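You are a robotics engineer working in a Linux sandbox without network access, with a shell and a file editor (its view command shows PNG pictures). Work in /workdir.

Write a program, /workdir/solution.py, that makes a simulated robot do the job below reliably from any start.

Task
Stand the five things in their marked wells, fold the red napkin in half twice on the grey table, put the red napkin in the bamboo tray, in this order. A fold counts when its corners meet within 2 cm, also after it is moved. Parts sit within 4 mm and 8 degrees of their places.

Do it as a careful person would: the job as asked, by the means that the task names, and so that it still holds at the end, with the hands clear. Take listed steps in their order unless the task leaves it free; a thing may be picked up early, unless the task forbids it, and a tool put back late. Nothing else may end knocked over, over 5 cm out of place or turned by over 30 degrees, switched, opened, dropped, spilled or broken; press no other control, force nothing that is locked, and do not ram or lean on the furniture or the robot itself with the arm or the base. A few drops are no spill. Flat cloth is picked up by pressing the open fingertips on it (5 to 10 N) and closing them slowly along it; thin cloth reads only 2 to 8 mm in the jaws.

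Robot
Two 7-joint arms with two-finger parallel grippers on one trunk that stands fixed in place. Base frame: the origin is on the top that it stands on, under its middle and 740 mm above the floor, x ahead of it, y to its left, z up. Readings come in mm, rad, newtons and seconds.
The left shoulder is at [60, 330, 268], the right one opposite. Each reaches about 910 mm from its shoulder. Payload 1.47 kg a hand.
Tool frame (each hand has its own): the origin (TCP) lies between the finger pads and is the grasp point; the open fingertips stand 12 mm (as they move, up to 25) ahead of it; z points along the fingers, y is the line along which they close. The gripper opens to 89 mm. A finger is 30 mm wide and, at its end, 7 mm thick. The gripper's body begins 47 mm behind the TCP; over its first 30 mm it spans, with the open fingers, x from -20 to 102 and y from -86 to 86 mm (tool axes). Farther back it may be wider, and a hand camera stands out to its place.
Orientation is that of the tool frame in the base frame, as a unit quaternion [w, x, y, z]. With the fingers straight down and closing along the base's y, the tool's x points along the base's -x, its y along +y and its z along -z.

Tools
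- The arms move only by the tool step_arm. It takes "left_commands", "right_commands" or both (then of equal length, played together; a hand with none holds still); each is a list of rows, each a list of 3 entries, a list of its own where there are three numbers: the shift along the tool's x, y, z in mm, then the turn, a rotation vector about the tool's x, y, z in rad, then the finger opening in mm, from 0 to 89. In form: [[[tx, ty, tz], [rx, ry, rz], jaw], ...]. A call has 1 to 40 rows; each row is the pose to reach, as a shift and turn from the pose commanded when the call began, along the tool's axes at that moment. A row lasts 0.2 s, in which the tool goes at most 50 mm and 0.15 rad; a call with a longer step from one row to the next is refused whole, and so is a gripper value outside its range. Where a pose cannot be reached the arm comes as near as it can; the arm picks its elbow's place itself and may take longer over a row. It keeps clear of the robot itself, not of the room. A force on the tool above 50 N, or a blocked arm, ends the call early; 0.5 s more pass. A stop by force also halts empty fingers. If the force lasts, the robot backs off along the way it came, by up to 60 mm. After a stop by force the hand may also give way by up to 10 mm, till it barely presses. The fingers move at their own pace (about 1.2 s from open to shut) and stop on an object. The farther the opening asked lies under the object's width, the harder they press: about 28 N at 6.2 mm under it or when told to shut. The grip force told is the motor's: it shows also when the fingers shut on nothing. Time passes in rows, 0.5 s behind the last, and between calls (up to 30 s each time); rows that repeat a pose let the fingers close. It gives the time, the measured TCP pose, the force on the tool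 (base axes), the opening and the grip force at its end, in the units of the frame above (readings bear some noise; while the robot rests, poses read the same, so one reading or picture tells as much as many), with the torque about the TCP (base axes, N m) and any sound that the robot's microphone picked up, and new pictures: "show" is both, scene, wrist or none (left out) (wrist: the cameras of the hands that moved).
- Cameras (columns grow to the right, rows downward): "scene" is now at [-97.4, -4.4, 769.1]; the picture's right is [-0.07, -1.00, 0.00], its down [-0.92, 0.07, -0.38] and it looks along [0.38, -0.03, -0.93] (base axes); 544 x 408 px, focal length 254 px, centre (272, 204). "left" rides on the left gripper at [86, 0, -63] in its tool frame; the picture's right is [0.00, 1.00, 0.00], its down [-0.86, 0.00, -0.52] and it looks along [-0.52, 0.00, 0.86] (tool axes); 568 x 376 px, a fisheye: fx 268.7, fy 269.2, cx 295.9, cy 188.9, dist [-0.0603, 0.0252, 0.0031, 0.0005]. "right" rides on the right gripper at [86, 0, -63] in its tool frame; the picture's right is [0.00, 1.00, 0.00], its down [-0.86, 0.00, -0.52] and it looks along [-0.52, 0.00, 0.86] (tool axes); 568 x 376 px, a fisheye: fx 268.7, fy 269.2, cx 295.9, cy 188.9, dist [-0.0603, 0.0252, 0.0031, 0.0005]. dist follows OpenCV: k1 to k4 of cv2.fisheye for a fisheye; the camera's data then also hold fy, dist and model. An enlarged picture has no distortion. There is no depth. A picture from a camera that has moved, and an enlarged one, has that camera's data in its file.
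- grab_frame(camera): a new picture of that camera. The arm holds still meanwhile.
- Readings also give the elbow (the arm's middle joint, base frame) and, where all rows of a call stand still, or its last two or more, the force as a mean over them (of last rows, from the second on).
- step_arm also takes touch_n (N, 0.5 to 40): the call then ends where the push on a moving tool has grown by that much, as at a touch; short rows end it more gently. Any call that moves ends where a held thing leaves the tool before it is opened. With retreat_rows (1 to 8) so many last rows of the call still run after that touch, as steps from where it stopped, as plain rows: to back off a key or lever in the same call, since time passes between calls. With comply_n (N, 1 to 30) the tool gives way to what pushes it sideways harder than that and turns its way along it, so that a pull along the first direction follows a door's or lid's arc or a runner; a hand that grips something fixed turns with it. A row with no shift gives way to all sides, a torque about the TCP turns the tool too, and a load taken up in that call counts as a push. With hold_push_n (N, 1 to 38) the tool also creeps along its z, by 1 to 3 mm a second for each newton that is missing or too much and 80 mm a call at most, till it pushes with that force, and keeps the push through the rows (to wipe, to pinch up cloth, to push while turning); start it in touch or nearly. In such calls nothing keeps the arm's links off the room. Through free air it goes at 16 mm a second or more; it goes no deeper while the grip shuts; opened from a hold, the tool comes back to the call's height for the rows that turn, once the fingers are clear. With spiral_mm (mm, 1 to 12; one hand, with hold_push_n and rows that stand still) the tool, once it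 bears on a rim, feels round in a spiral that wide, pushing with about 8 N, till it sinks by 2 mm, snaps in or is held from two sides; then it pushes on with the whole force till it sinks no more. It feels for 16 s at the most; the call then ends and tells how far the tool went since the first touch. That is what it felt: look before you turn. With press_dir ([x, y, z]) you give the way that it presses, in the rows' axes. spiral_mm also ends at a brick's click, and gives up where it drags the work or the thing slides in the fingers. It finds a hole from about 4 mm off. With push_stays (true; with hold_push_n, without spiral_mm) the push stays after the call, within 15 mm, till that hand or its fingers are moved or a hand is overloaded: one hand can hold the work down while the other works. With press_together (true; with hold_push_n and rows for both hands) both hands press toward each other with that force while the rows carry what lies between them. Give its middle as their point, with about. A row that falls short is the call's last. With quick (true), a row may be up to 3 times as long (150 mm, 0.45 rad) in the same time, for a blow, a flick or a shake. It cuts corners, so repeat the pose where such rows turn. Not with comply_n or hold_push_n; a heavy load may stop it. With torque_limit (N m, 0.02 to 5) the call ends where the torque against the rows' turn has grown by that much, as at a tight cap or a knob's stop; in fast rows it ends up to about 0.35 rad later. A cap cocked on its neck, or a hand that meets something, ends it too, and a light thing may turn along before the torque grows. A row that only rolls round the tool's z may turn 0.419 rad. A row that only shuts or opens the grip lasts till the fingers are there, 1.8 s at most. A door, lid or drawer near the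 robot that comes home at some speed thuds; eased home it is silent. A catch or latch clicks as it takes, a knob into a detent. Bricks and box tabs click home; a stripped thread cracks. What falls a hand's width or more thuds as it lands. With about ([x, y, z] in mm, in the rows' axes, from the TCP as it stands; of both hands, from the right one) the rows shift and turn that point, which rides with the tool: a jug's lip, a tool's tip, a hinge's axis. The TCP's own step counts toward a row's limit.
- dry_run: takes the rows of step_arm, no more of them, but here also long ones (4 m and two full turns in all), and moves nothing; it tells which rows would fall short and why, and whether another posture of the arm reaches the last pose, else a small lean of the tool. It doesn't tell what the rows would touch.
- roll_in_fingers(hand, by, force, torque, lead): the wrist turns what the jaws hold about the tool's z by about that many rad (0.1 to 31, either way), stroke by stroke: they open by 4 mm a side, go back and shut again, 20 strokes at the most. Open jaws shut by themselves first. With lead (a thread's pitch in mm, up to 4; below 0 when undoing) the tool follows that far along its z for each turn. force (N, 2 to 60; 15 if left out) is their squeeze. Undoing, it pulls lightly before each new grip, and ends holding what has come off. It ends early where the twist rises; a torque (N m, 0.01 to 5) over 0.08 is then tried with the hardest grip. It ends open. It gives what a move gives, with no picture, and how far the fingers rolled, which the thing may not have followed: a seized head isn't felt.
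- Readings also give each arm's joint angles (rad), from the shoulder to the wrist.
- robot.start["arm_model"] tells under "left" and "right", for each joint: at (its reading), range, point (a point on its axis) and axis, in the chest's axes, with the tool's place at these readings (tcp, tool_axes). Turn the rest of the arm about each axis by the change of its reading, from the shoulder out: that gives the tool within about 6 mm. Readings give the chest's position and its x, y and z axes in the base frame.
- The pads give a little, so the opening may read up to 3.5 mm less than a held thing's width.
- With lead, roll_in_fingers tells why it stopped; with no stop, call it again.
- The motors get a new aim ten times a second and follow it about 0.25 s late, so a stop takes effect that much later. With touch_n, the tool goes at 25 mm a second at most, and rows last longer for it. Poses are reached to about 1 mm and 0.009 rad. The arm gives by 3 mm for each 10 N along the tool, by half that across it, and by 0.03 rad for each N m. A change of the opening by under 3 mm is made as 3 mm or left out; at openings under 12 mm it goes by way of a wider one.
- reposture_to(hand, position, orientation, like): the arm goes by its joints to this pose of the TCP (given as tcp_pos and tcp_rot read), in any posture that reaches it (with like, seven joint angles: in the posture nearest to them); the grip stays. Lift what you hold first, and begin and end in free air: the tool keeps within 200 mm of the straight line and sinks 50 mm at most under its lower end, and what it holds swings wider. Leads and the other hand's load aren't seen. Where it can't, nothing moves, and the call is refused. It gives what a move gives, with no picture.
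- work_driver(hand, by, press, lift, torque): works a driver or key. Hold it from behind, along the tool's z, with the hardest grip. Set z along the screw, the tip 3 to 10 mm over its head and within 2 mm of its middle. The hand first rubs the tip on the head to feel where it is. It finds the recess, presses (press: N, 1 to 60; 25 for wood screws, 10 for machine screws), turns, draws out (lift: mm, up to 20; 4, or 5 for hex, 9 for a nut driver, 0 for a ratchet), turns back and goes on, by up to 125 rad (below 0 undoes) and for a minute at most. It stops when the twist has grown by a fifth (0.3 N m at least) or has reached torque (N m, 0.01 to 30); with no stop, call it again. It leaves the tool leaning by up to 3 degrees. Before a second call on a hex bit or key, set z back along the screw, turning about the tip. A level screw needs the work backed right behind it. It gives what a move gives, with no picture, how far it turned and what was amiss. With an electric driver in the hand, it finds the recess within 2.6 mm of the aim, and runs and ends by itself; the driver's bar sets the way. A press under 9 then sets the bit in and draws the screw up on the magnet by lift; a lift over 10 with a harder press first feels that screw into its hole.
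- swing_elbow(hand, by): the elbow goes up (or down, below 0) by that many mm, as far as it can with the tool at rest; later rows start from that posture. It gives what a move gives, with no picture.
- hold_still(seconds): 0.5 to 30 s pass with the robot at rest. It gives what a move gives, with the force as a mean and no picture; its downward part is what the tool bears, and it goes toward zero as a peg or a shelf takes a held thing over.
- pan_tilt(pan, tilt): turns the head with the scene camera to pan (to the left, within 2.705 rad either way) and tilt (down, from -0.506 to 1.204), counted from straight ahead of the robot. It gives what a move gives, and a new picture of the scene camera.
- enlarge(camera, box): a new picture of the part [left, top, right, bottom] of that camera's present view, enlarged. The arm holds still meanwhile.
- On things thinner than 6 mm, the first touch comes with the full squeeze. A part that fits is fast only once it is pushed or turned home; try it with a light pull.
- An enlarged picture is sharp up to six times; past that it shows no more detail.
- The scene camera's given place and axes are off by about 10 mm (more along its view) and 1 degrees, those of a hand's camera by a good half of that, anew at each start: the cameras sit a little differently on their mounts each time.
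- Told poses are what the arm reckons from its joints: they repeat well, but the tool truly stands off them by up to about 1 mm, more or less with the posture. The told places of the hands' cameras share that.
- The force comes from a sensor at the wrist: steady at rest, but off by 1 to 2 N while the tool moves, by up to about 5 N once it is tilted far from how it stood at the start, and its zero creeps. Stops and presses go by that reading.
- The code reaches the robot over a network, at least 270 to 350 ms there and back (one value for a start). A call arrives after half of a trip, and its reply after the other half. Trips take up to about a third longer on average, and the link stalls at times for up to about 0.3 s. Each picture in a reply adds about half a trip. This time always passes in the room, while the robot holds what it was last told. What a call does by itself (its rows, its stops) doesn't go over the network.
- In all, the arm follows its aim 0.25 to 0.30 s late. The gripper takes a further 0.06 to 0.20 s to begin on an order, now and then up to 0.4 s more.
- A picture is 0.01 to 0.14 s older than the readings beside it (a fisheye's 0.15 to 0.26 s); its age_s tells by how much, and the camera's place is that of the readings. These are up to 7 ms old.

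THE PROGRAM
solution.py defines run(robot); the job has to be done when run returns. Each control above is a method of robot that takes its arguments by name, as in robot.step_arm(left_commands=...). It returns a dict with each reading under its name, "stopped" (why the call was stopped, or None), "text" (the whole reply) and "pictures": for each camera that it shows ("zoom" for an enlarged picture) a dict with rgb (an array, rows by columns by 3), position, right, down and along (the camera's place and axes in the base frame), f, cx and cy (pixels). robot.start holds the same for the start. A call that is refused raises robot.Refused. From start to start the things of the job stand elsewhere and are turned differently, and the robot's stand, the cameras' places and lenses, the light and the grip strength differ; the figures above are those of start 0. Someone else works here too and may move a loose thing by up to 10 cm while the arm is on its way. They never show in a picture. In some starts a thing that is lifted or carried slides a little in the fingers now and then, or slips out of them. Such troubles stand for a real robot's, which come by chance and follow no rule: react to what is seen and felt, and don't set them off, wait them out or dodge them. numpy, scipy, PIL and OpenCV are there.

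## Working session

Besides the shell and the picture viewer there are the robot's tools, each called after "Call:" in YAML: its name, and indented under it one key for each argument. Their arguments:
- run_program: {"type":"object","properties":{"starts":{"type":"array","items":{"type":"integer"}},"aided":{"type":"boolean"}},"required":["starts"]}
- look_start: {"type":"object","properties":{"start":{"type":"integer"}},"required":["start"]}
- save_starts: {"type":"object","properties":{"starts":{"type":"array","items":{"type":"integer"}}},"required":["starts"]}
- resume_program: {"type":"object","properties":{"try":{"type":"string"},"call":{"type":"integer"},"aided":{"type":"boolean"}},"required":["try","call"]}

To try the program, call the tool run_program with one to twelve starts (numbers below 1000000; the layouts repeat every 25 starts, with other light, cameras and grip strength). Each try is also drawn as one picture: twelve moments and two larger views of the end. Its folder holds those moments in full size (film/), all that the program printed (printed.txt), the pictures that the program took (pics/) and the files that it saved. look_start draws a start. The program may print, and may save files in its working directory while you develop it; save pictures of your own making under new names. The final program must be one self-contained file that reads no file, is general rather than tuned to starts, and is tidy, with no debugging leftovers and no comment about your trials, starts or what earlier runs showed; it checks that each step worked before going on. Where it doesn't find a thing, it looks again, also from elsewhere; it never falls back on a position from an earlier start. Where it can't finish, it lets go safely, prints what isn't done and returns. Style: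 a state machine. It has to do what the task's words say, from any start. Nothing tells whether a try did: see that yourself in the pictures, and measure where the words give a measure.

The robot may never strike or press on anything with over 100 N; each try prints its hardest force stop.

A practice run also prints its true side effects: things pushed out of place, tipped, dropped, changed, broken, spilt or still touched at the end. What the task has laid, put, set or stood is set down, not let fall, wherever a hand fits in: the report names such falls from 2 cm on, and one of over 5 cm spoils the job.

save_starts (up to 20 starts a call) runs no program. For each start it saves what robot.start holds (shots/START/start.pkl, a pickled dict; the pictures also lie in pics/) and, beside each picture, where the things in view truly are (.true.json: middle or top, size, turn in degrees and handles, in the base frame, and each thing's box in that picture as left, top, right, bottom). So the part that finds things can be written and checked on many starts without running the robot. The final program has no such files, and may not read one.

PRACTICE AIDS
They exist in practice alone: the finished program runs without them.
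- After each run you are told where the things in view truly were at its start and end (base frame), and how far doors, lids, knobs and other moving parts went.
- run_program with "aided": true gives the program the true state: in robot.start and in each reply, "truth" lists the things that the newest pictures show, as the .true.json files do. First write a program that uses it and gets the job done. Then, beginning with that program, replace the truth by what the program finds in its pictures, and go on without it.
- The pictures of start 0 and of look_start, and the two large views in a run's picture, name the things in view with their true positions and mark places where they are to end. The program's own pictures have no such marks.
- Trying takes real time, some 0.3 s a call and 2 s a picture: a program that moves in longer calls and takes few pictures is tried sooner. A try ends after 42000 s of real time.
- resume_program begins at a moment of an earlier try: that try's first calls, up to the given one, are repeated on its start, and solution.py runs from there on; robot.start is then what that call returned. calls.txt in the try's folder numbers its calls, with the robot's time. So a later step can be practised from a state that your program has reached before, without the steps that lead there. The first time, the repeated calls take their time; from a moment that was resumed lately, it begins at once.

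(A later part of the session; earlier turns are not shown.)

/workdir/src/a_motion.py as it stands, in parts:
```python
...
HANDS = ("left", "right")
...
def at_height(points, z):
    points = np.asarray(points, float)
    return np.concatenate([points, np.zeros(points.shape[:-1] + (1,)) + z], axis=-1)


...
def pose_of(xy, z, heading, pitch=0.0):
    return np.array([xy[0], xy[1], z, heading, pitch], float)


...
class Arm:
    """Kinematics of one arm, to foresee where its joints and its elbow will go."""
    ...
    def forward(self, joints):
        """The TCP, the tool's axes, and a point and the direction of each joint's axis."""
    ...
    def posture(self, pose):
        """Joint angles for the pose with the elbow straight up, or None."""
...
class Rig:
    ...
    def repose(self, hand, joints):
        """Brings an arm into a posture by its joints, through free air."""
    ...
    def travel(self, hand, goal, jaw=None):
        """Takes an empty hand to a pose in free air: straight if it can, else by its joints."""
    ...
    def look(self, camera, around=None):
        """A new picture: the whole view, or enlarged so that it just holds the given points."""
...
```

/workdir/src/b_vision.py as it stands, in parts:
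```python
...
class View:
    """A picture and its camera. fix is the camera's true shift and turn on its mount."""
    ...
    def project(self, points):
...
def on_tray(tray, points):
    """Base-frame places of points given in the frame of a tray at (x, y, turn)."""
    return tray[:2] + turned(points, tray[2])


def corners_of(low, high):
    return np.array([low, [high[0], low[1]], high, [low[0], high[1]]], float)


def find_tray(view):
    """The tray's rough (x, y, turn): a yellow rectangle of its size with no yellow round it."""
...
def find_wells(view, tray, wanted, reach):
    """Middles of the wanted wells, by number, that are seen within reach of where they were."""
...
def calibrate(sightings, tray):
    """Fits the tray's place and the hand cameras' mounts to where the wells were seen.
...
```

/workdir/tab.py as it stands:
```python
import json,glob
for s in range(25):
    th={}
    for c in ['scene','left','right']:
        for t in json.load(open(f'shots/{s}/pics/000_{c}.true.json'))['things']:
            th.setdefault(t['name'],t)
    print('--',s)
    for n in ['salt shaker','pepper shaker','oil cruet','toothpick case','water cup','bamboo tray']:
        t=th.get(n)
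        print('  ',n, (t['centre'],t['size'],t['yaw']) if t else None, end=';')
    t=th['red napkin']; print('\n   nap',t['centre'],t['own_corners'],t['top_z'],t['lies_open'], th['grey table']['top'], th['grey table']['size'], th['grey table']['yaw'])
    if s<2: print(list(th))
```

View /workdir/start0/pics/000_scene.png

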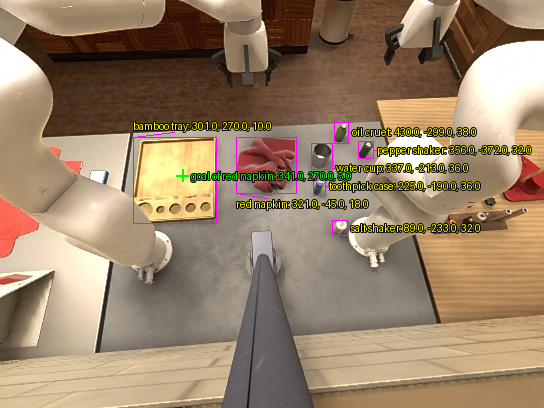

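```bash
cd /workdir && python3 tab.py | cut -c1-420 | head -60; cat dev/base.py; cat dev/mont.py; cat dev/e3.py
```

```text
-- 0
   salt shaker ([89.0, -233.0, 32.0], [30.0, 30.0, 63.0], -155.0);   pepper shaker ([356.0, -372.0, 32.0], [30.0, 30.0, 63.0], -31.0);   oil cruet ([430.0, -299.0, 38.0], [34.0, 34.0, 76.0], -31.0);   toothpick case ([225.0, -190.0, 36.0], [24.0, 24.0, 72.0], 85.0);   water cup ([337.0, -213.0, 36.0], [58.0, 57.0, 72.0], -119.0);   bamboo tray ([301.0, 270.0, 10.0], [258.0, 300.0, 20.0], 90.0);
   nap [321.0, -45.0, 18.0] [[302.0, -93.0, 1.0], [224.0, -34.0, 17.0], [289.0, 75.0, 1.0], [430.0, -140.0, 3.0]] 53.0 0.32 [153.0, -15.0, 0.0] [900.0, 684.0] -90.0
['salt shaker', 'pepper shaker', 'oil cruet', 'toothpick case', 'water cup', 'red napkin', 'grey table', 'taste tray', 'hand grip', 'bamboo tray', 'seed catcher', 'cap nut']
-- 1
   salt shaker ([380.0, -248.0, 32.0], [30.0, 30.0, 63.0], -126.0);   pepper shaker ([379.0, -371.0, 32.0], [30.0, 30.0, 63.0], 136.0);   oil cruet ([308.0, -409.0, 38.0], [34.0, 34.0, 76.0], -138.0);   toothpick case ([303.0, -322.0, 36.0], [24.0, 24.0, 72.0], -84.0);   water cup ([202.0, -228.0, 36.0], [58.0, 57.0, 72.0], -104.0);   bamboo tray ([301.0, 270.0, 10.0], [258.0, 300.0, 20.0], 90.0);
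   nap [281.0, -71.0, 18.0] [[257.0, -121.0, 1.0], [161.0, -75.0, 22.0], [219.0, 52.0, 1.0], [417.0, -102.0, 1.0]] 56.0 0.37 [153.0, -15.0, 0.0] [900.0, 684.0] -90.0
['salt shaker', 'pepper shaker', 'oil cruet', 'toothpick case', 'water cup', 'red napkin', 'grey table', 'taste tray', 'hand grip', 'bamboo tray', 'seed catcher', 'cap nut', 'juice cup', 'crossbar']
-- 2
   salt shaker ([344.0, -422.0, 32.0], [30.0, 30.0, 63.0], -141.0);   pepper shaker ([369.0, -235.0, 32.0], [30.0, 30.0, 63.0], -122.0);   oil cruet ([199.0, -296.0, 38.0], [34.0, 34.0, 76.0], 159.0);   toothpick case ([265.0, -324.0, 36.0], [24.0, 24.0, 72.0], 90.0);   water cup ([337.0, -334.0, 36.0], [58.0, 57.0, 72.0], 65.0);   bamboo tray None;
   nap [306.0, -74.0, 18.0] [[309.0, -138.0, 1.0], [192.0, -49.0, 37.0], [224.0, 13.0, 1.0], [421.0, -91.0, 1.0]] 52.0 0.32 [153.0, -15.0, 0.0] [900.0, 684.0] -90.0
-- 3
   salt shaker ([305.0, -242.0, 32.0], [30.0, 30.0, 63.0], -105.0);   pepper shaker ([420.0, -136.0, 32.0], [30.0, 30.0, 63.0], -98.0);   oil cruet ([434.0, -238.0, 38.0], [34.0, 34.0, 76.0], -70.0);   toothpick case ([164.0, -179.0, 36.0], [24.0, 24.0, 72.0], 111.0);   water cup ([248.0, -344.0, 36.0], [58.0, 57.0, 72.0], -140.0);   bamboo tray ([301.0, 320.0, 10.0], [258.0, 300.0, 20.0], 90.0);
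   nap [308.0, -49.0, 18.0] [[294.0, -97.0, 1.0], [199.0, -58.0, 10.0], [226.0, 35.0, 1.0], [438.0, -57.0, 1.0]] 54.0 0.32 [154.0, 35.0, 0.0] [900.0, 684.0] -90.0
-- 4
   salt shaker ([196.0, -393.0, 32.0], [30.0, 30.0, 63.0], -167.0);   pepper shaker ([302.0, -407.0, 32.0], [30.0, 30.0, 63.0], 54.0);   oil cruet ([305.0, -344.0, 38.0], [34.0, 34.0, 76.0], 80.0);   toothpick case ([472.0, -392.0, 36.0], [24.0, 24.0, 72.0], -77.0);   water cup ([267.0, -251.0, 36.0], [58.0, 57.0, 72.0], -92.0);   bamboo tray None;
   nap [316.0, -94.0, 19.0] [[304.0, -132.0, 1.0], [221.0, -126.0, 17.0], [270.0, 28.0, 1.0], [414.0, -113.0, 1.0]] 55.0 0.33 [153.0, -15.0, 0.0] [900.0, 684.0] -90.0
-- 5
   salt shaker ([387.0, -272.0, 32.0], [30.0, 30.0, 63.0], 15.0);   pepper shaker ([179.0, -304.0, 32.0], [30.0, 30.0, 63.0], 64.0);   oil cruet ([314.0, -231.0, 38.0], [34.0, 34.0, 76.0], -174.0);   toothpick case ([444.0, -383.0, 36.0], [24.0, 24.0, 72.0], 26.0);   water cup ([285.0, -350.0, 36.0], [58.0, 57.0, 72.0], -155.0);   bamboo tray ([300.0, 320.0, 10.0], [258.0, 300.0, 20.0], 90.0);
   nap [240.0, -18.0, 18.0] [[216.0, -39.0, 1.0], [161.0, 62.0, 30.0], [245.0, 92.0, 1.0], [302.0, -74.0, 1.0]] 53.0 0.28 [154.0, 35.0, 0.0] [900.0, 684.0] -90.0
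-- 6
   salt shaker ([256.0, -214.0, 32.0], [30.0, 30.0, 63.0], -48.0);   pepper shaker ([241.0, -385.0, 32.0], [30.0, 30.0, 63.0], 180.0);   oil cruet ([483.0, -285.0, 38.0], [34.0, 34.0, 76.0], -176.0);   toothpick case ([355.0, -371.0, 36.0], [24.0, 24.0, 72.0], 91.0);   water cup ([357.0, -280.0, 36.0], [58.0, 57.0, 72.0], -101.0);   bamboo tray None;
   nap [279.0, -53.0, 17.0] [[253.0, -73.0, 1.0], [168.0, -18.0, 22.0], [262.0, 68.0, 1.0], [386.0, -140.0, 1.0]] 53.0 0.35 [153.0, -15.0, 0.0] [900.0, 684.0] -90.0
-- 7
   salt shaker ([355.0, -298.0, 32.0], [30.0, 30.0, 63.0], 17.0);   pepper shaker ([384.0, -381.0, 32.0], [30.0, 30.0, 63.0], 168.0);   oil cruet ([393.0, -236.0, 38.0], [34.0, 34.0, 76.0], 55.0);   toothpick case ([455.0, -361.0, 36.0], [24.0, 24.0, 72.0], 88.0);   water cup ([139.0, -132.0, 36.0], [58.0, 57.0, 72.0], 132.0);   bamboo tray None;
   nap [291.0, -56.0, 18.0] [[255.0, -86.0, 1.0], [198.0, 1.0, 20.0], [290.0, 53.0, 1.0], [357.0, -121.0, 1.0]] 48.0 0.31 [153.0, -15.0, 0.0] [900.0, 684.0] -90.0
-- 8
   salt shaker ([255.0, -314.0, 32.0], [30.0, 30.0, 63.0], -114.0);   pepper shaker ([393.0, -235.0, 32.0], [30.0, 30.0, 63.0], 30.0);   oil cruet ([312.0, -353.0, 38.0], [34.0, 34.0, 76.0], 17.0);   toothpick case ([306.0, -231.0, 36.0], [24.0, 24.0, 72.0], 55.0);   water cup ([155.0, -264.0, 36.0], [58.0, 57.0, 72.0], 50.0);   bamboo tray ([301.0, 270.0, 10.0], [258.0, 300.0, 20.0], 90.0);
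   nap [236.0, -56.0, 18.0] [[212.0, -80.0, 1.0], [140.0, -20.0, 19.0], [221.0, 57.0, 1.0], [342.0, -143.0, 1.0]] 57.0 0.31 [153.0, -15.0, 0.0] [900.0, 684.0] -90.0
-- 9
   salt shaker ([361.0, -404.0, 32.0], [30.0, 30.0, 63.0], 144.0);   pepper shaker ([326.0, -347.0, 32.0], [30.0, 30.0, 63.0], -86.0);   oil cruet ([206.0, -293.0, 38.0], [34.0, 34.0, 76.0], 124.0);   toothpick case ([432.0, -283.0, 36.0], [24.0, 24.0, 72.0], 7.0);   water cup ([387.0, -212.0, 36.0], [58.0, 57.0, 72.0], 179.0);   bamboo tray None;
   nap [278.0, -18.0, 17.0] [[245.0, -89.0, 5.0], [171.0, -16.0, 19.0], [210.0, 87.0, 1.0], [431.0, -29.0, 1.0]] 54.0 0.36 [153.0, -15.0, 0.0] [900.0, 684.0] -90.0
-- 10
   salt shaker ([304.0, -366.0, 32.0], [30.0, 30.0, 63.0], -12.0);   pepper shaker ([410.0, -281.0, 32.0], [30.0, 30.0, 63.0], -41.0);   oil cruet ([424.0, -378.0, 38.0], [34.0, 34.0, 76.0], 56.0);   toothpick case ([142.0, -229.0, 36.0], [24.0, 24.0, 72.0], -60.0);   water cup ([306.0, -287.0, 36.0], [58.0, 57.0, 72.0], 63.0);   bamboo tray ([300.0, 270.0, 10.0], [258.0, 300.0, 20.0], 90.0);
   nap [272.0, -54.0, 18.0] [[254.0, -73.0, 1.0], [199.0, -15.0, 1.0], [258.0, 69.0, 1.0], [338.0, -150.0, 1.0]] 53.0 0.31 [154.0, -15.0, 0.0] [900.0, 684.0] -90.0
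-- 11
   salt shaker ([318.0, -351.0, 32.0], [30.0, 30.0, 63.0], 96.0);   pepper shaker ([449.0, -274.0, 32.0], [30.0, 30.0, 63.0], 166.0);   oil cruet ([257.0, -265.0, 38.0], [34.0, 34.0, 76.0], 100.0);   toothpick case ([441.0, -345.0, 36.0], [24.0, 24.0, 72.0], -108.0);   water cup ([212.0, -386.0, 36.0], [58.0, 57.0, 72.0], 164.0);   bamboo tray ([301.0, 220.0, 10.0], [258.0, 300.0, 20.0], 90.0);
   nap [261.0, -110.0, 19.0] [[250.0, -168.0, 1.0], [146.0, -79.0, 30.0], [213.0, 8.0, 1.0], [392.0, -174.0, 4.0]] 55.0 0.33 [153.0, -65.0, 0.0] [900.0, 684.0] -90.0
-- 12
   salt shaker ([178.0, -387.0, 32.0], [30.0, 30.0, 63.0], 91.0);   pepper shaker ([429.0, -420.0, 32.0], [30.0, 30.0, 63.0], 105.0);   oil cruet ([419.0, -341.0, 38.0], [34.0, 34.0, 76.0], 148.0);   toothpick case ([453.0, -173.0, 36.0], [24.0, 24.0, 72.0], 109.0);   water cup ([236.0, -294.0, 36.0], [58.0, 57.0, 72.0], -24.0);   bamboo tray None;
   nap [295.0, -65.0, 15.0] [[273.0, -86.0, 1.0], [205.0, -13.0, 8.0], [288.0, 46.0, 1.0], [377.0, -157.0, 1.0]] 48.0 0.3 [154.0, -15.0, 0.0] [900.0, 684.0] -90.0
-- 13
   salt shaker ([341.0, -261.0, 32.0], [30.0, 30.0, 63.0], -125.0);   pepper shaker ([218.0, -204.0, 32.0], [30.0, 30.0, 63.0], -9.0);   oil cruet ([374.0, -450.0, 38.0], [34.0, 34.0, 76.0], 9.0);   toothpick case ([188.0, -428.0, 36.0], [24.0, 24.0, 72.0], 8.0);   water cup ([416.0, -346.0, 36.0], [58.0, 57.0, 72.0], 105.0);   bamboo tray ([300.0, 270.0, 10.0], [258.0, 300.0, 20.0], 90.0);
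   nap [249.0, -69.0, 17.0] [[226.0, -95.0, 1.0], [147.0, -51.0, 20.0], [232.0, 50.0, 1.0], [335.0, -126.0, 1.0]] 52.0 0.31 [154.0, -15.0, 0.0] [900.0, 684.0] -90.0
-- 14
   salt shaker ([227.0, -360.0, 32.0], [30.0, 30.0, 63.0], -15.0);   pepper shaker ([329.0, -342.0, 32.0], [30.0, 30.0, 63.0], -91.0);   oil cruet ([410.0, -435.0, 38.0], [34.0, 34.0, 76.0], 173.0);   toothpick case ([338.0, -393.0, 36.0], [24.0, 24.0, 72.0], 178.0);   water cup ([231.0, -272.0, 36.0], [58.0, 57.0, 72.0], -147.0);   bamboo tray None;
   nap [250.0, -139.0, 19.0] [[218.0, -178.0, 1.0], [135.0, -112.0, 23.0], [194.0, -50.0, 1.0], [373.0, -195.0, 1.0]] 61.0 0.32 [153.0, -65.0, 0.0] [900.0, 684.0] -90.0
-- 15
   salt shaker ([447.0, -479.0, 32.0], [30.0, 30.0, 63.0], 35.0);   pepper shaker ([285.0, -352.0, 32.0], [30.0, 30.0, 63.0], -36.0);   oil cruet ([382.0, -396.0, 38.0], [34.0, 34.0, 76.0], -89.0);   toothpick case ([430.0, -337.0, 36.0], [24.0, 24.0, 72.0], 3.0);   water cup ([150.0, -222.0, 36.0], [58.0, 57.0, 72.0], -63.0);   bamboo tray ([301.0, 220.0, 10.0], [258.0, 300.0, 20.0], 90.0);
   nap [281.0, -102.0, 20.0] [[247.0, -151.0, 1.0], [180.0, -69.0, 16.0], [289.0, 33.0, 1.0], [349.0, -169.0, 1.0]] 59.0 0.31 [153.0, -65.0, 0.0] [900.0, 684.0] -90.0
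-- 16
   salt shaker ([186.0, -168.0, 32.0], [30.0, 30.0, 63.0], 30.0);   pepper shaker ([420.0, -394.0, 32.0], [30.0, 30.0, 63.0], 86.0);   oil cruet ([346.0, -354.0, 38.0], [34.0, 34.0, 76.0], 132.0);   toothpick case ([205.0, -378.0, 36.0], [24.0, 24.0, 72.0], 76.0);   water cup ([375.0, -237.0, 36.0], [58.0, 57.0, 72.0], 92.0);   bamboo tray ([301.0, 270.0, 10.0], [258.0, 300.0, 20.0], 90.0);
   nap [321.0, -29.0, 20.0] [[302.0, -73.0, 1.0], [213.0, -13.0, 23.0], [289.0, 76.0, 1.0], [450.0, -89.0, 4.0]] 58.0 0.3 [153.0, -15.0, 0.0] [900.0, 684.0] -90.0
-- 17
   salt shaker ([430.0, -211.0, 32.0], [30.0, 30.0, 63.0], 27.0);   pepper shaker ([216.0, -187.0, 32.0], [30.0, 30.0, 63.0], 47.0);   oil cruet ([359.0, -304.0, 38.0], [34.0, 34.0, 76.0], 61.0);   toothpick case ([475.0, -420.0, 36.0], [24.0, 24.0, 72.0], -155.0);   water cup ([394.0, -393.0, 36.0], [58.0, 57.0, 72.0], 111.0);   bamboo tray ([300.0, 270.0, 10.0], [258.0, 300.0, 20.0], 90.0);
   nap [312.0, -84.0, 18.0] [[287.0, -110.0, 1.0], [208.0, -35.0, 29.0], [278.0, 32.0, 1.0], [426.0, -142.0, 1.0]] 55.0 0.32 [153.0, -15.0, 0.0] [900.0, 684.0] -90.0
-- 18
   salt shaker ([440.0, -320.0, 32.0], [30.0, 30.0, 63.0], -139.0);   pepper shaker ([457.0, -425.0, 32.0], [30.0, 30.0, 63.0], 130.0);   oil cruet ([347.0, -340.0, 38.0], [34.0, 34.0, 76.0], -45.0);   toothpick case ([406.0, -230.0, 36.0], [24.0, 24.0, 72.0], -31.0);   water cup ([211.0, -404.0, 36.0], [58.0, 57.0, 72.0], -60.0);   bamboo tray ([300.0, 270.0, 10.0], [258.0, 300.0, 20.0], 90.0);
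   nap [330.0, -41.0, 18.0] [[300.0, -71.0, 1.0], [216.0, -1.0, 23.0], [323.0, 92.0, 1.0], [412.0, -85.0, 1.0]] 58.0 0.33 [154.0, -15.0, 0.0] [900.0, 684.0] -90.0
-- 19
import numpy as np, cv2, pickle
from scipy.spatial.transform import Rotation as Rot

def rot_of(q):
    return Rot.from_quat([q[1], q[2], q[3], q[0]]).as_matrix()

def down(yaw=0.0, pitch=0.0, roll=0.0):
    """Fingers down; yaw about base z; pitch about the tool's y"""
    return Rot.from_euler('z', yaw).as_matrix() @ np.diag([-1., 1., -1.]) @ Rot.from_euler('y', pitch).as_matrix() @ Rot.from_euler('x', roll).as_matrix()

class Bot:
    def __init__(s, robot):
        s.r = robot; s.last = robot.start
        s.jaw = {h: float(robot.start[h+'_finger_gap']) for h in ('left','right')}
        s.log=[]
    def call(s, name, **kw):
        s.last = getattr(s.r, name)(**kw) if name in ('grab_frame','enlarge') else getattr(s.r, name)(**kw)
        return s.last
    def pose(s, h):
        return np.array(s.last[h+'_tcp_pos'], float), rot_of(s.last[h+'_tcp_rot'])
    def rows(s, h, way, n):
        pass
    def move(s, goals, step=45., turn=0.14, show=None, nmin=1, **kw):
        """goals: hand -> (pos, R, jaw)"""
        for _ in range(4):
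            n = nmin; d = {}
            for h, (p, R, j) in goals.items():
                p0, R0 = s.pose(h)
                t = R0.T @ ((p0 if p is None else np.array(p, float)) - p0)
                v = Rot.from_matrix(R0.T @ (R0 if R is None else R)).as_rotvec()
                if j is not None: s.jaw[h] = j
                d[h] = (t, v)
                n = max(n, int(np.ceil(np.linalg.norm(t)/step)), int(np.ceil(np.linalg.norm(v)/turn)))
            m = min(n, 40)
            a = {h+'_commands': [[(t*(i+1)/n).tolist(), (v*(i+1)/n).tolist(), float(min(89,s.jaw[h]))] for i in range(m)] for h, (t, v) in d.items()}
            if show and m == n: a['show'] = show
            s.last = s.r.step_arm(**a, **kw)
            if s.last['stopped']: print('STOP', s.last['stopped'])
            if m == n or s.last['stopped']: break
        return s.last
def keep(name, obj):
    pickle.dump(obj, open(name+'.pkl','wb'))
def nap(r):
    for t in r.get('truth', []):
        if t['name'] == 'red napkin': return t
def brief(r, tag=''):
    print(tag, 't', r['clock'], *[f"| {h[0]} {r[h+'_tcp_pos']} F{r[h+'_force']} gap {r[h+'_finger_gap']} gf {r[h+'_grip_force']}" for h in ('left','right')], r['stopped'])
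    keys = ('clock','left_','right_','chest','head','left joints','right joints')
    for l in r['text'].split('\n'):
        if not l.startswith(keys): print('    >', l)
def rowsj(js): return [[[0,0,0],[0,0,0],float(j)] for j in js]
import sys,cv2,numpy as np,glob,os
# usage: mont.py rundir cols name...
d=sys.argv[1]; cols=int(sys.argv[2]); names=sys.argv[3:]
fs=[]
for n in names: fs+=sorted(glob.glob(f'{d}/{n}.png') or glob.glob(f'{d}/pics/{n}.png'))
W=min(568,1800//cols); H=int(W*0.75)
t=[]
for f in fs:
    im=cv2.imread(f); k=min(W/im.shape[1],H/im.shape[0]); im=cv2.resize(im,None,fx=k,fy=k,interpolation=cv2.INTER_AREA)
    o=np.zeros((H,W,3),np.uint8); o[:im.shape[0],:im.shape[1]]=im[:H,:W]; cv2.putText(o,os.path.basename(f)[:-4],(3,14),0,0.5,(0,255,0),1); t.append(o)
while len(t)%cols: t.append(np.zeros((H,W,3),np.uint8))
cv2.imwrite('/workdir/pics/m.png',np.vstack([np.hstack(t[i:i+cols]) for i in range(0,len(t),cols)]))
import time
def run(robot):
    b = Bot(robot); pi = np.pi; t0=time.time()
    ch = np.array(robot.start['chest position'])
    K = {h: Kin(robot.start['arm_model'][h], ch) for h in ('left','right')}
    pics = {}
    def rep(h, p, R):
        q = K[h].nice(np.array(p, float), R, h)
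        try:
            b.last = robot.reposture_to(hand=h, position=list(p), orientation=quat(R), like=q.tolist())
            print('want', q.round(2), 'got', b.last[h+'_joint angles'], round(time.time()-t0)); brief(b.last)
        except robot.Refused as e: print('refused', e)
    def shot(tag, cam, box=None):
        r = robot.enlarge(camera=cam, box=box) if box else robot.grab_frame(camera=cam)
        p = r['pictures']['zoom' if box else cam]; p['tcp'] = b.pose('right'); p['truth'] = r.get('truth'); pics[tag] = p
    rep('left', [400,560,300], down(-.3))
    rep('right', [340,-400,280], down(-pi/2,.54))
    shot('scene','scene'); shot('scenez','scene',[110,110,290,245])
    shot('over','right')
    r = b.move({'right':([230,230,170], down(-pi/2,.54), None)}); brief(r); print(r['right_joint angles'])
    shot('t1','right'); shot('t1z','right',[110,10,480,280])
    r = b.move({'right':([260,200,170], down(-pi+.3,.4), None)}); brief(r); print(r['right_joint angles'])
    shot('t2','right'); shot('t2z','right',[110,10,480,280])
    r = b.move({'right':([330,200,170], down(-.2,.3), None)}); brief(r); print(r['right_joint angles'])
    shot('t3','right'); shot('t3z','right',[110,10,480,280])
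    r = b.move({'right':([200,270,130], down(-pi/2,.54), None)}); brief(r); print(r['right_joint angles'])
    shot('t4','right'); shot('t4z','right',[110,10,480,280])
    p0,R0 = b.pose('right')
    for y in (315,365,415):
      for yaw in (-pi/2,):
        for jaw in (40,70):
          R=down(yaw,.54); v=Rot.from_matrix(R0.T@R).as_rotvec().tolist()
          print(y,yaw,jaw,robot.dry_run(right_commands=[[(R0.T@(np.array([190,y,z])-p0)).tolist(),v,jaw] for z in (130,90,55)])['text'])
    print(time.time()-t0)
    keep('pics', pics)
```

```bash
cd /workdir && ls runs/006_start3/pics runs/010_start15/pics runs/009_start0/pics; python3 - <<'E'
import pickle,cv2,numpy as np
t=[]
for s in (3,7,10,15):
    D=pickle.load(open(f'runs/006_start{s}/pics.pkl','rb'))
    t.append(np.asarray(D['over']['rgb'])[:,:,::-1])
cv2.imwrite('pics/a.png',np.vstack([np.hstack(t[:2]),np.hstack(t[2:])]))
E
cat solution.py | tail -45
```

```text
runs/006_start3/pics:
000_left.json
000_left.png
000_right.json
000_right.png
000_scene.json
000_scene.png
005_scene.json
005_scene.png
006_zoom.json
006_zoom.png
007_right.json
007_right.png
009_right.json
009_right.png
010_zoom.json
010_zoom.png
013_right.json
013_right.png
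014_zoom.json
014_zoom.png
017_right.json
017_right.png
018_zoom.json
018_zoom.png
020_right.json
020_right.png
022_zoom.json
022_zoom.png

runs/009_start0/pics:
000_left.json
000_left.png
000_right.json
000_right.png
000_scene.json
000_scene.png

runs/010_start15/pics:
000_left.json
000_left.png
000_right.json
000_right.png
000_scene.json
000_scene.png
005_zoom.json
005_zoom.png
058_zoom.json
058_zoom.png
        sg = s.ax[0][2]
        for q7 in (-2.4, -1.2, 0, 1.2, 2.4):
            q, ok = s.ik(p, R, [a * sg, 0, 0, 2.0, 0, 1.1, q7])
            if ok:
                c = abs(q[2]) + 0.3 * abs(q[4]) + 0.1 * abs(q[6])
                if best is None or c < best[0]: best = (c, q)
        return None if best is None else best[1]
def quat(R):
    x, y, z, w = Rot.from_matrix(R).as_quat(); return [w, x, y, z]
import time, sys, re
def run(robot):
    sys.stdout = open('log.txt','w')
    b = Bot(robot); pi = np.pi; t0=time.time()
    ch = np.array(robot.start['chest position'])
    K = {h: Kin(robot.start['arm_model'][h], ch) for h in ('left','right')}
    def rep(h, p, R, q=None):
        q = K[h].nice(np.array(p, float), R, h) if q is None else q
        try:
            b.last = robot.reposture_to(hand=h, position=list(p), orientation=quat(R), like=q.tolist())
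        except robot.Refused as e: print('refused', e)
    def probe(h,y,yaw,pitch,z,xs=(188,)):
        p0,R0=b.pose(h); R=down(yaw,pitch); v=Rot.from_matrix(R0.T@R).as_rotvec().tolist()
        rows=[[(R0.T@(np.array(p)-p0)).tolist(),v,b.last['right_finger_gap']] for p in ([270,250,z],[260,y,z],[170,y,z])]
        t=robot.dry_run(**{h+'_commands':rows})['text']
        m=re.search(r'\(row (\d+): ([^;]*); short by ([\d.]+) mm and ([\d.]+)',t)
        if not m: return '  ok  '
        w=m.group(2); c='B' if 'body' in w else 'A' if 'other' in w else 'S' if 'stret' in w else 'J' if 'joint' in w else '?'
        return f"{m.group(1)}{c}{float(m.group(3)):3.0f}{'r' if float(m.group(4))>0.02 else ' '}"
    q=np.array([0,-0.1,-0.8,2.0,0,1.3,-2.0]); p,R,_,_=K['left'].fk(q)
    rep('left', p, R, q)
    rep('right', [270,250,90], down(-pi/2,0))
    k=int(round(robot.start['left_tcp_pos'][0]))
    y=320 if k>455 else 363 if k<400 else 412
    yaws=np.arange(0,1.01,0.2)
    pics={}
    for jaw in (64,32):
        b.last=robot.step_arm(right_commands=rowsj([jaw]))
        z=robot.enlarge(camera='right',box=[190,190,400,376])['pictures']['zoom']; z['tcp']=b.pose('right'); z['gap']=b.last['right_finger_gap']; pics[jaw]=z
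        for y in (270,313,360,410):
            print(y,jaw,'    ',' '.join(f'{a:6.1f}' for a in yaws))
            for pitch in (.55,.8):
                print(f'{pitch:11}',' '.join(probe('right',y,-pi/2+a,pitch,80) for a in yaws))
    keep('pics',pics)
    print(time.time()-t0)
    sys.stdout.flush()
```

View /workdir/pics/a.png

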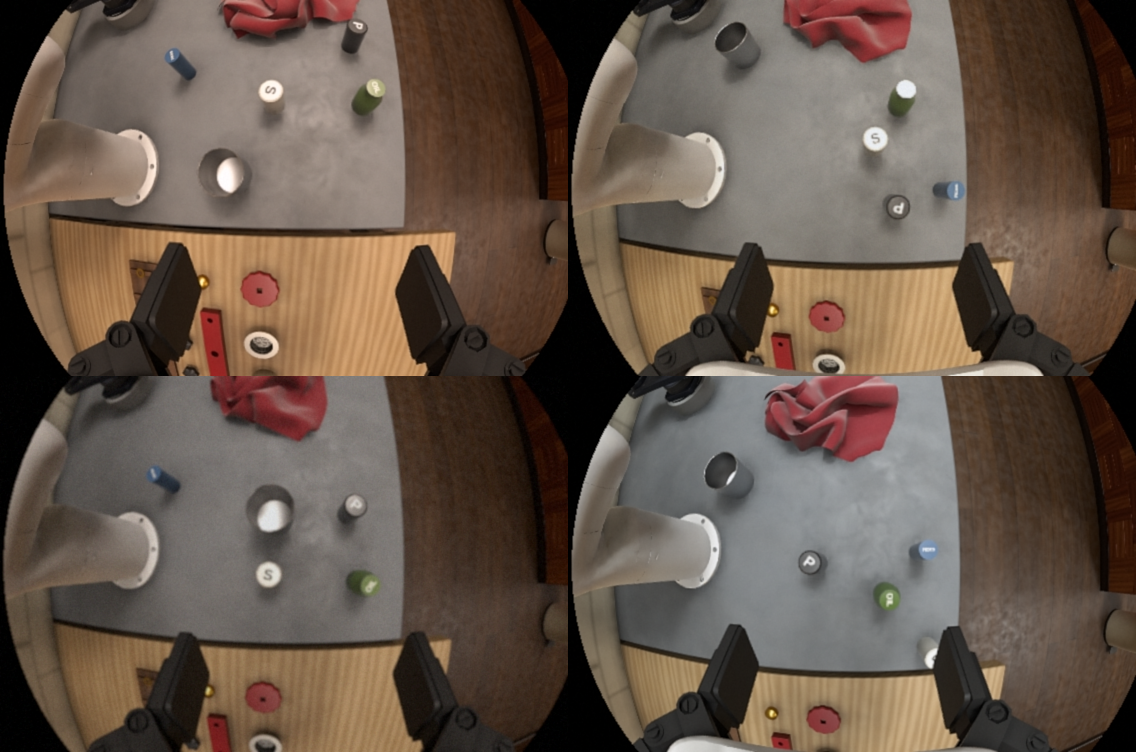

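```bash
cd /workdir && python3 - <<'E'
import json,pickle,numpy as np
seen={}
for s in range(25):
    for c in ['scene','left','right']:
        for t in json.load(open(f'shots/{s}/pics/000_{c}.true.json'))['things']:
            if 'centre' in t and 'size' in t: seen.setdefault(t['name'],set()).add((round(t['centre'][0],-1),round(t['centre'][1],-1),t['centre'][2]+t['size'][-1]/2))
for k,v in seen.items():
    a=np.array(list(v)); print(k,a.min(0),a.max(0))
P=[]
for s in range(25):
    d=pickle.load(open(f'shots/{s}/start.pkl','rb')); P.append(d['left_tcp_pos']+d['right_tcp_pos']+d['chest position']+list(d['head pan, tilt']))
P=np.array(P); print(P.min(0),P.max(0))
exec(open('src/a_motion.py').read()); exec(open('src/b_vision.py').read())
np.set_printoptions(precision=2, suppress=True, linewidth=170)
A={h:Arm(d['arm_model'][h],np.array(d['chest position'])) for h in HANDS}
print(A['left'].forward(np.array([0,-0.1,-0.8,2.0,0,1.3,-2.0])))
for p in ([420,-480,230,2.08,.6],[500,-235,230,2.8,.6],[200,270,140,1.7,.54],[330,220,170,2.97,.3]):
    print(p,A['right'].posture(np.array(p,float)))
E
```

```text
salt shaker [  90.  -480.    63.5] [ 450.  -170.    63.5]
pepper shaker [ 160.  -430.    63.5] [ 460.  -140.    63.5]
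oil cruet [ 190. -450.   76.] [ 480. -200.   76.]
toothpick case [ 140. -430.   72.] [ 480. -170.   72.]
water cup [ 140. -400.   72.] [ 420. -130.   72.]
hand grip [ 280. -610.   12.] [ 290. -510.   12.]
bamboo tray [300. 220.  20.] [300. 320.  20.]
seed catcher [ 280. -700.   20.] [ 280. -600.   20.]
cap nut [ 200. -600.   18.] [ 200. -500.   18.]
juice cup [ 280. -800.   40.] [ 290. -740.   40.]
crossbar [ 200. -740.   18.] [ 210. -640.   18.]
star nut [ 150. -750.   18.] [ 150. -680.   18.]
washer [  80. -600.   18.] [  90. -500.   18.]
press spindle [  80. -700.   90.] [  80. -650.   90.]
spacer tube [  80.  -760.    98.5] [  80.  -700.    98.5]
[ 3.845e+02 -7.460e+01  2.163e+02  2.276e+02 -6.939e+02  2.411e+02
 -2.000e-01 -2.000e-01  2.678e+02 -1.780e-01  1.107e+00] [ 5.537e+02  1.252e+02  3.363e+02  4.921e+02 -2.965e+02  3.461e+02
  3.000e-01  2.000e-01  2.682e+02  1.100e-01  1.251e+00]
(array([363.04, 640.08, 263.47]), array([[ 0.36, -0.93, -0.01],
       [-0.93, -0.35, -0.11],
       [ 0.1 ,  0.05, -0.99]]), array([[ 60.  , 330.  , 268.  ],
       [ 60.  , 330.  , 268.  ],
       [ 30.73, 329.96, 559.59],
       [ 67.07, 367.65, 563.18],
       [312.52, 614.25, 515.37],
       [312.52, 614.25, 515.37],
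       [364.71, 657.11, 412.29]]), array([[ 0.  ,  0.  , -1.  ],
       [ 0.  ,  1.  ,  0.  ],
       [ 0.1 , -0.  , -1.  ],
       [-0.71,  0.7 , -0.07],
       [-0.67, -0.65,  0.35],
       [-0.71,  0.7 , -0.07],
       [ 0.01,  0.11,  0.99]]))
[420, -480, 230, 2.08, 0.6] [-0.57  0.16  0.    1.85  0.27  1.67 -2.7 ]
[500, -235, 230, 2.8, 0.6] [ 0.08  0.39  0.    1.53  0.24  1.77 -2.74]
[200, 270, 140, 1.7, 0.54] [ 1.34  0.35  0.    2.04  0.65  0.3  -0.94]
[330, 220, 170, 2.97, 0.3] [ 1.01  0.63  0.    1.33  0.29  1.31 -2.05]
```

```bash
cd /workdir && python3 dev/mont.py runs 2 '006_start3/pics/022_zoom' '006_start10/pics/018_zoom' '006_start7/pics/022_zoom' '010_start15/pics/005_zoom'
```

```text
(no output)
```

View /workdir/pics/m.png

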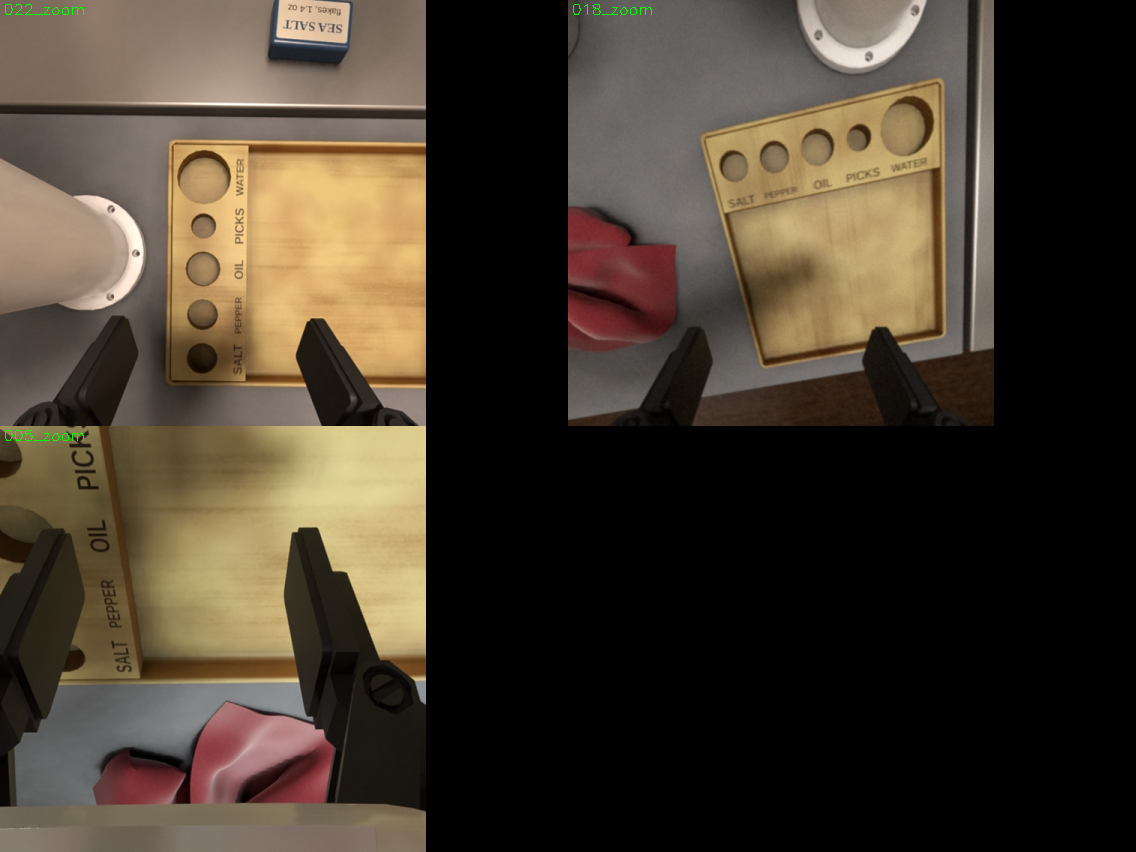

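```bash
cd /workdir && cat > build.py <<'E'
"""build.py [dev tail files...]: concatenates src/*.py (and dev tails) into solution.py"""
import sys,glob
text=''.join(open(f).read() for f in sorted(glob.glob('src/*.py')))
for f in sys.argv[1:]: text+='\n\n'+open(f).read()
open('solution.py','w').write(text); compile(text,'solution.py','exec'); print(len(text.split('\n')),'lines')
E
cat > dev/log.py <<'E'
import sys, pickle, time, traceback
np.set_printoptions(precision=2, suppress=True, linewidth=170)
class Logged:
    """dev wrapper: logs calls"""
    def __init__(s, robot):
        s.r = robot; s.start = robot.start; s.Refused = robot.Refused; s.n = 0; s.f = open('calls.log', 'w'); s.truth = robot.start.get('truth'); s.t0=time.time()
    def __getattr__(s, name):
        def call(**kw):
            r = getattr(s.r, name)(**kw); s.n += 1
            if r.get('truth'): s.truth = r['truth']
            o = {k: (len(v) if k.endswith('commands') else v) for k, v in kw.items() if k not in ('like', 'orientation')}
            line = f"{s.n} {name} {o} real {time.time()-s.t0:.0f}"
            if 'right_tcp_pos' in r:
                hs = [h for h in HANDS if h + '_commands' in kw or kw.get('hand') == h]
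                line += f" t={r['clock']} " + ' '.join(f"|{h[0]} {r[h+'_tcp_pos']} F{r[h+'_force']} gap {r[h+'_finger_gap']} gf {r[h+'_grip_force']}" for h in hs) + f" {r['stopped']}"
            keys = ('clock','left_','right_','chest','head','left joints','right joints','left elbow','right elbow')
            if name not in ('enlarge','grab_frame'):
                for l in r['text'].split('\n'):
                    if l and not l.startswith(keys) and 'every row is in reach' not in l: line += '\n      > ' + l[:330]
            print(line, file=s.f, flush=True)
            return r
        return call
    def true(s, name):
        for t in s.truth or []:
            if t['name'] == name: return t
def keep(name, obj):
    pickle.dump(obj, open(name + '.pkl', 'wb'))
VIEWS = []
_look = Rig.look
def look_logged(self, camera, around=None):
    v = _look(self, camera, around)
    VIEWS.append(dict(picture=v.picture, hand=v.hand, fix=self.fix[camera].copy(), camera=camera, truth=self.robot.truth, n=self.robot.n, tag=getattr(self, 'tag', '')))
    return v
Rig.look = look_logged
def dev_run(main):
    def run(robot):
        sys.stdout = open('log.txt', 'w', buffering=1)
        try: main(Logged(robot))
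        except Exception: traceback.print_exc(file=sys.stdout)
        keep('views', VIEWS)
    return run
E
cat > dev/c1.py <<'E'
LEFT_PARK = np.array([0, -0.1, -0.8, 2.0, 0, 1.3, -2.0])
def main(robot):
    rig = Rig(robot)
    tray = find_tray(View(robot.start['pictures']['scene'], np.zeros(6)))
    rig.repose('left', LEFT_PARK)
    rig.travel('right', np.array([420, -480, 230, 2.08, .6]), 89); rig.tag='o1'; rig.look('right')
    rig.travel('right', np.array([500, -235, 230, 2.8, .6])); rig.tag='o2'; rig.look('right')
    S = []
    for off, z, h, p in (((30, -50), 170, 2.97, .3), ((-100, -10), 140, 1.7, .54)):
        rig.travel('right', pose_of(on_tray(tray, off), z, h + tray[2], p)); rig.tag='w'
        w = on_tray(tray, WELLS)
        v = rig.look('right', at_height(corners_of(w.min(0) - 65, w.max(0) + 65), WELL_TOP))
        f = find_wells(v, tray, range(5), 45); print(f)
        S.append(('right', v, list(f), v.project(at_height(list(f.values()), WELL_TOP))))
        tray, fx, m = calibrate(S, tray); print(tray, fx['right'], m)
    rig.fix['right'] = fx['right']; keep('cal', (tray, fx['right']))
    c = np.array(robot.true('red napkin')['centre'][:2])
    for d, h in (((0, -60), 1.7), ((90, 0), 2.8)):
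        rig.travel('right', pose_of(c + d, 230, h, .54)); rig.tag='n'
        rig.look('right', at_height(corners_of(c - 160, c + 160), 20))
run = dev_run(main)
E
python3 build.py dev/log.py dev/c1.py
```

```text
591 lines
```

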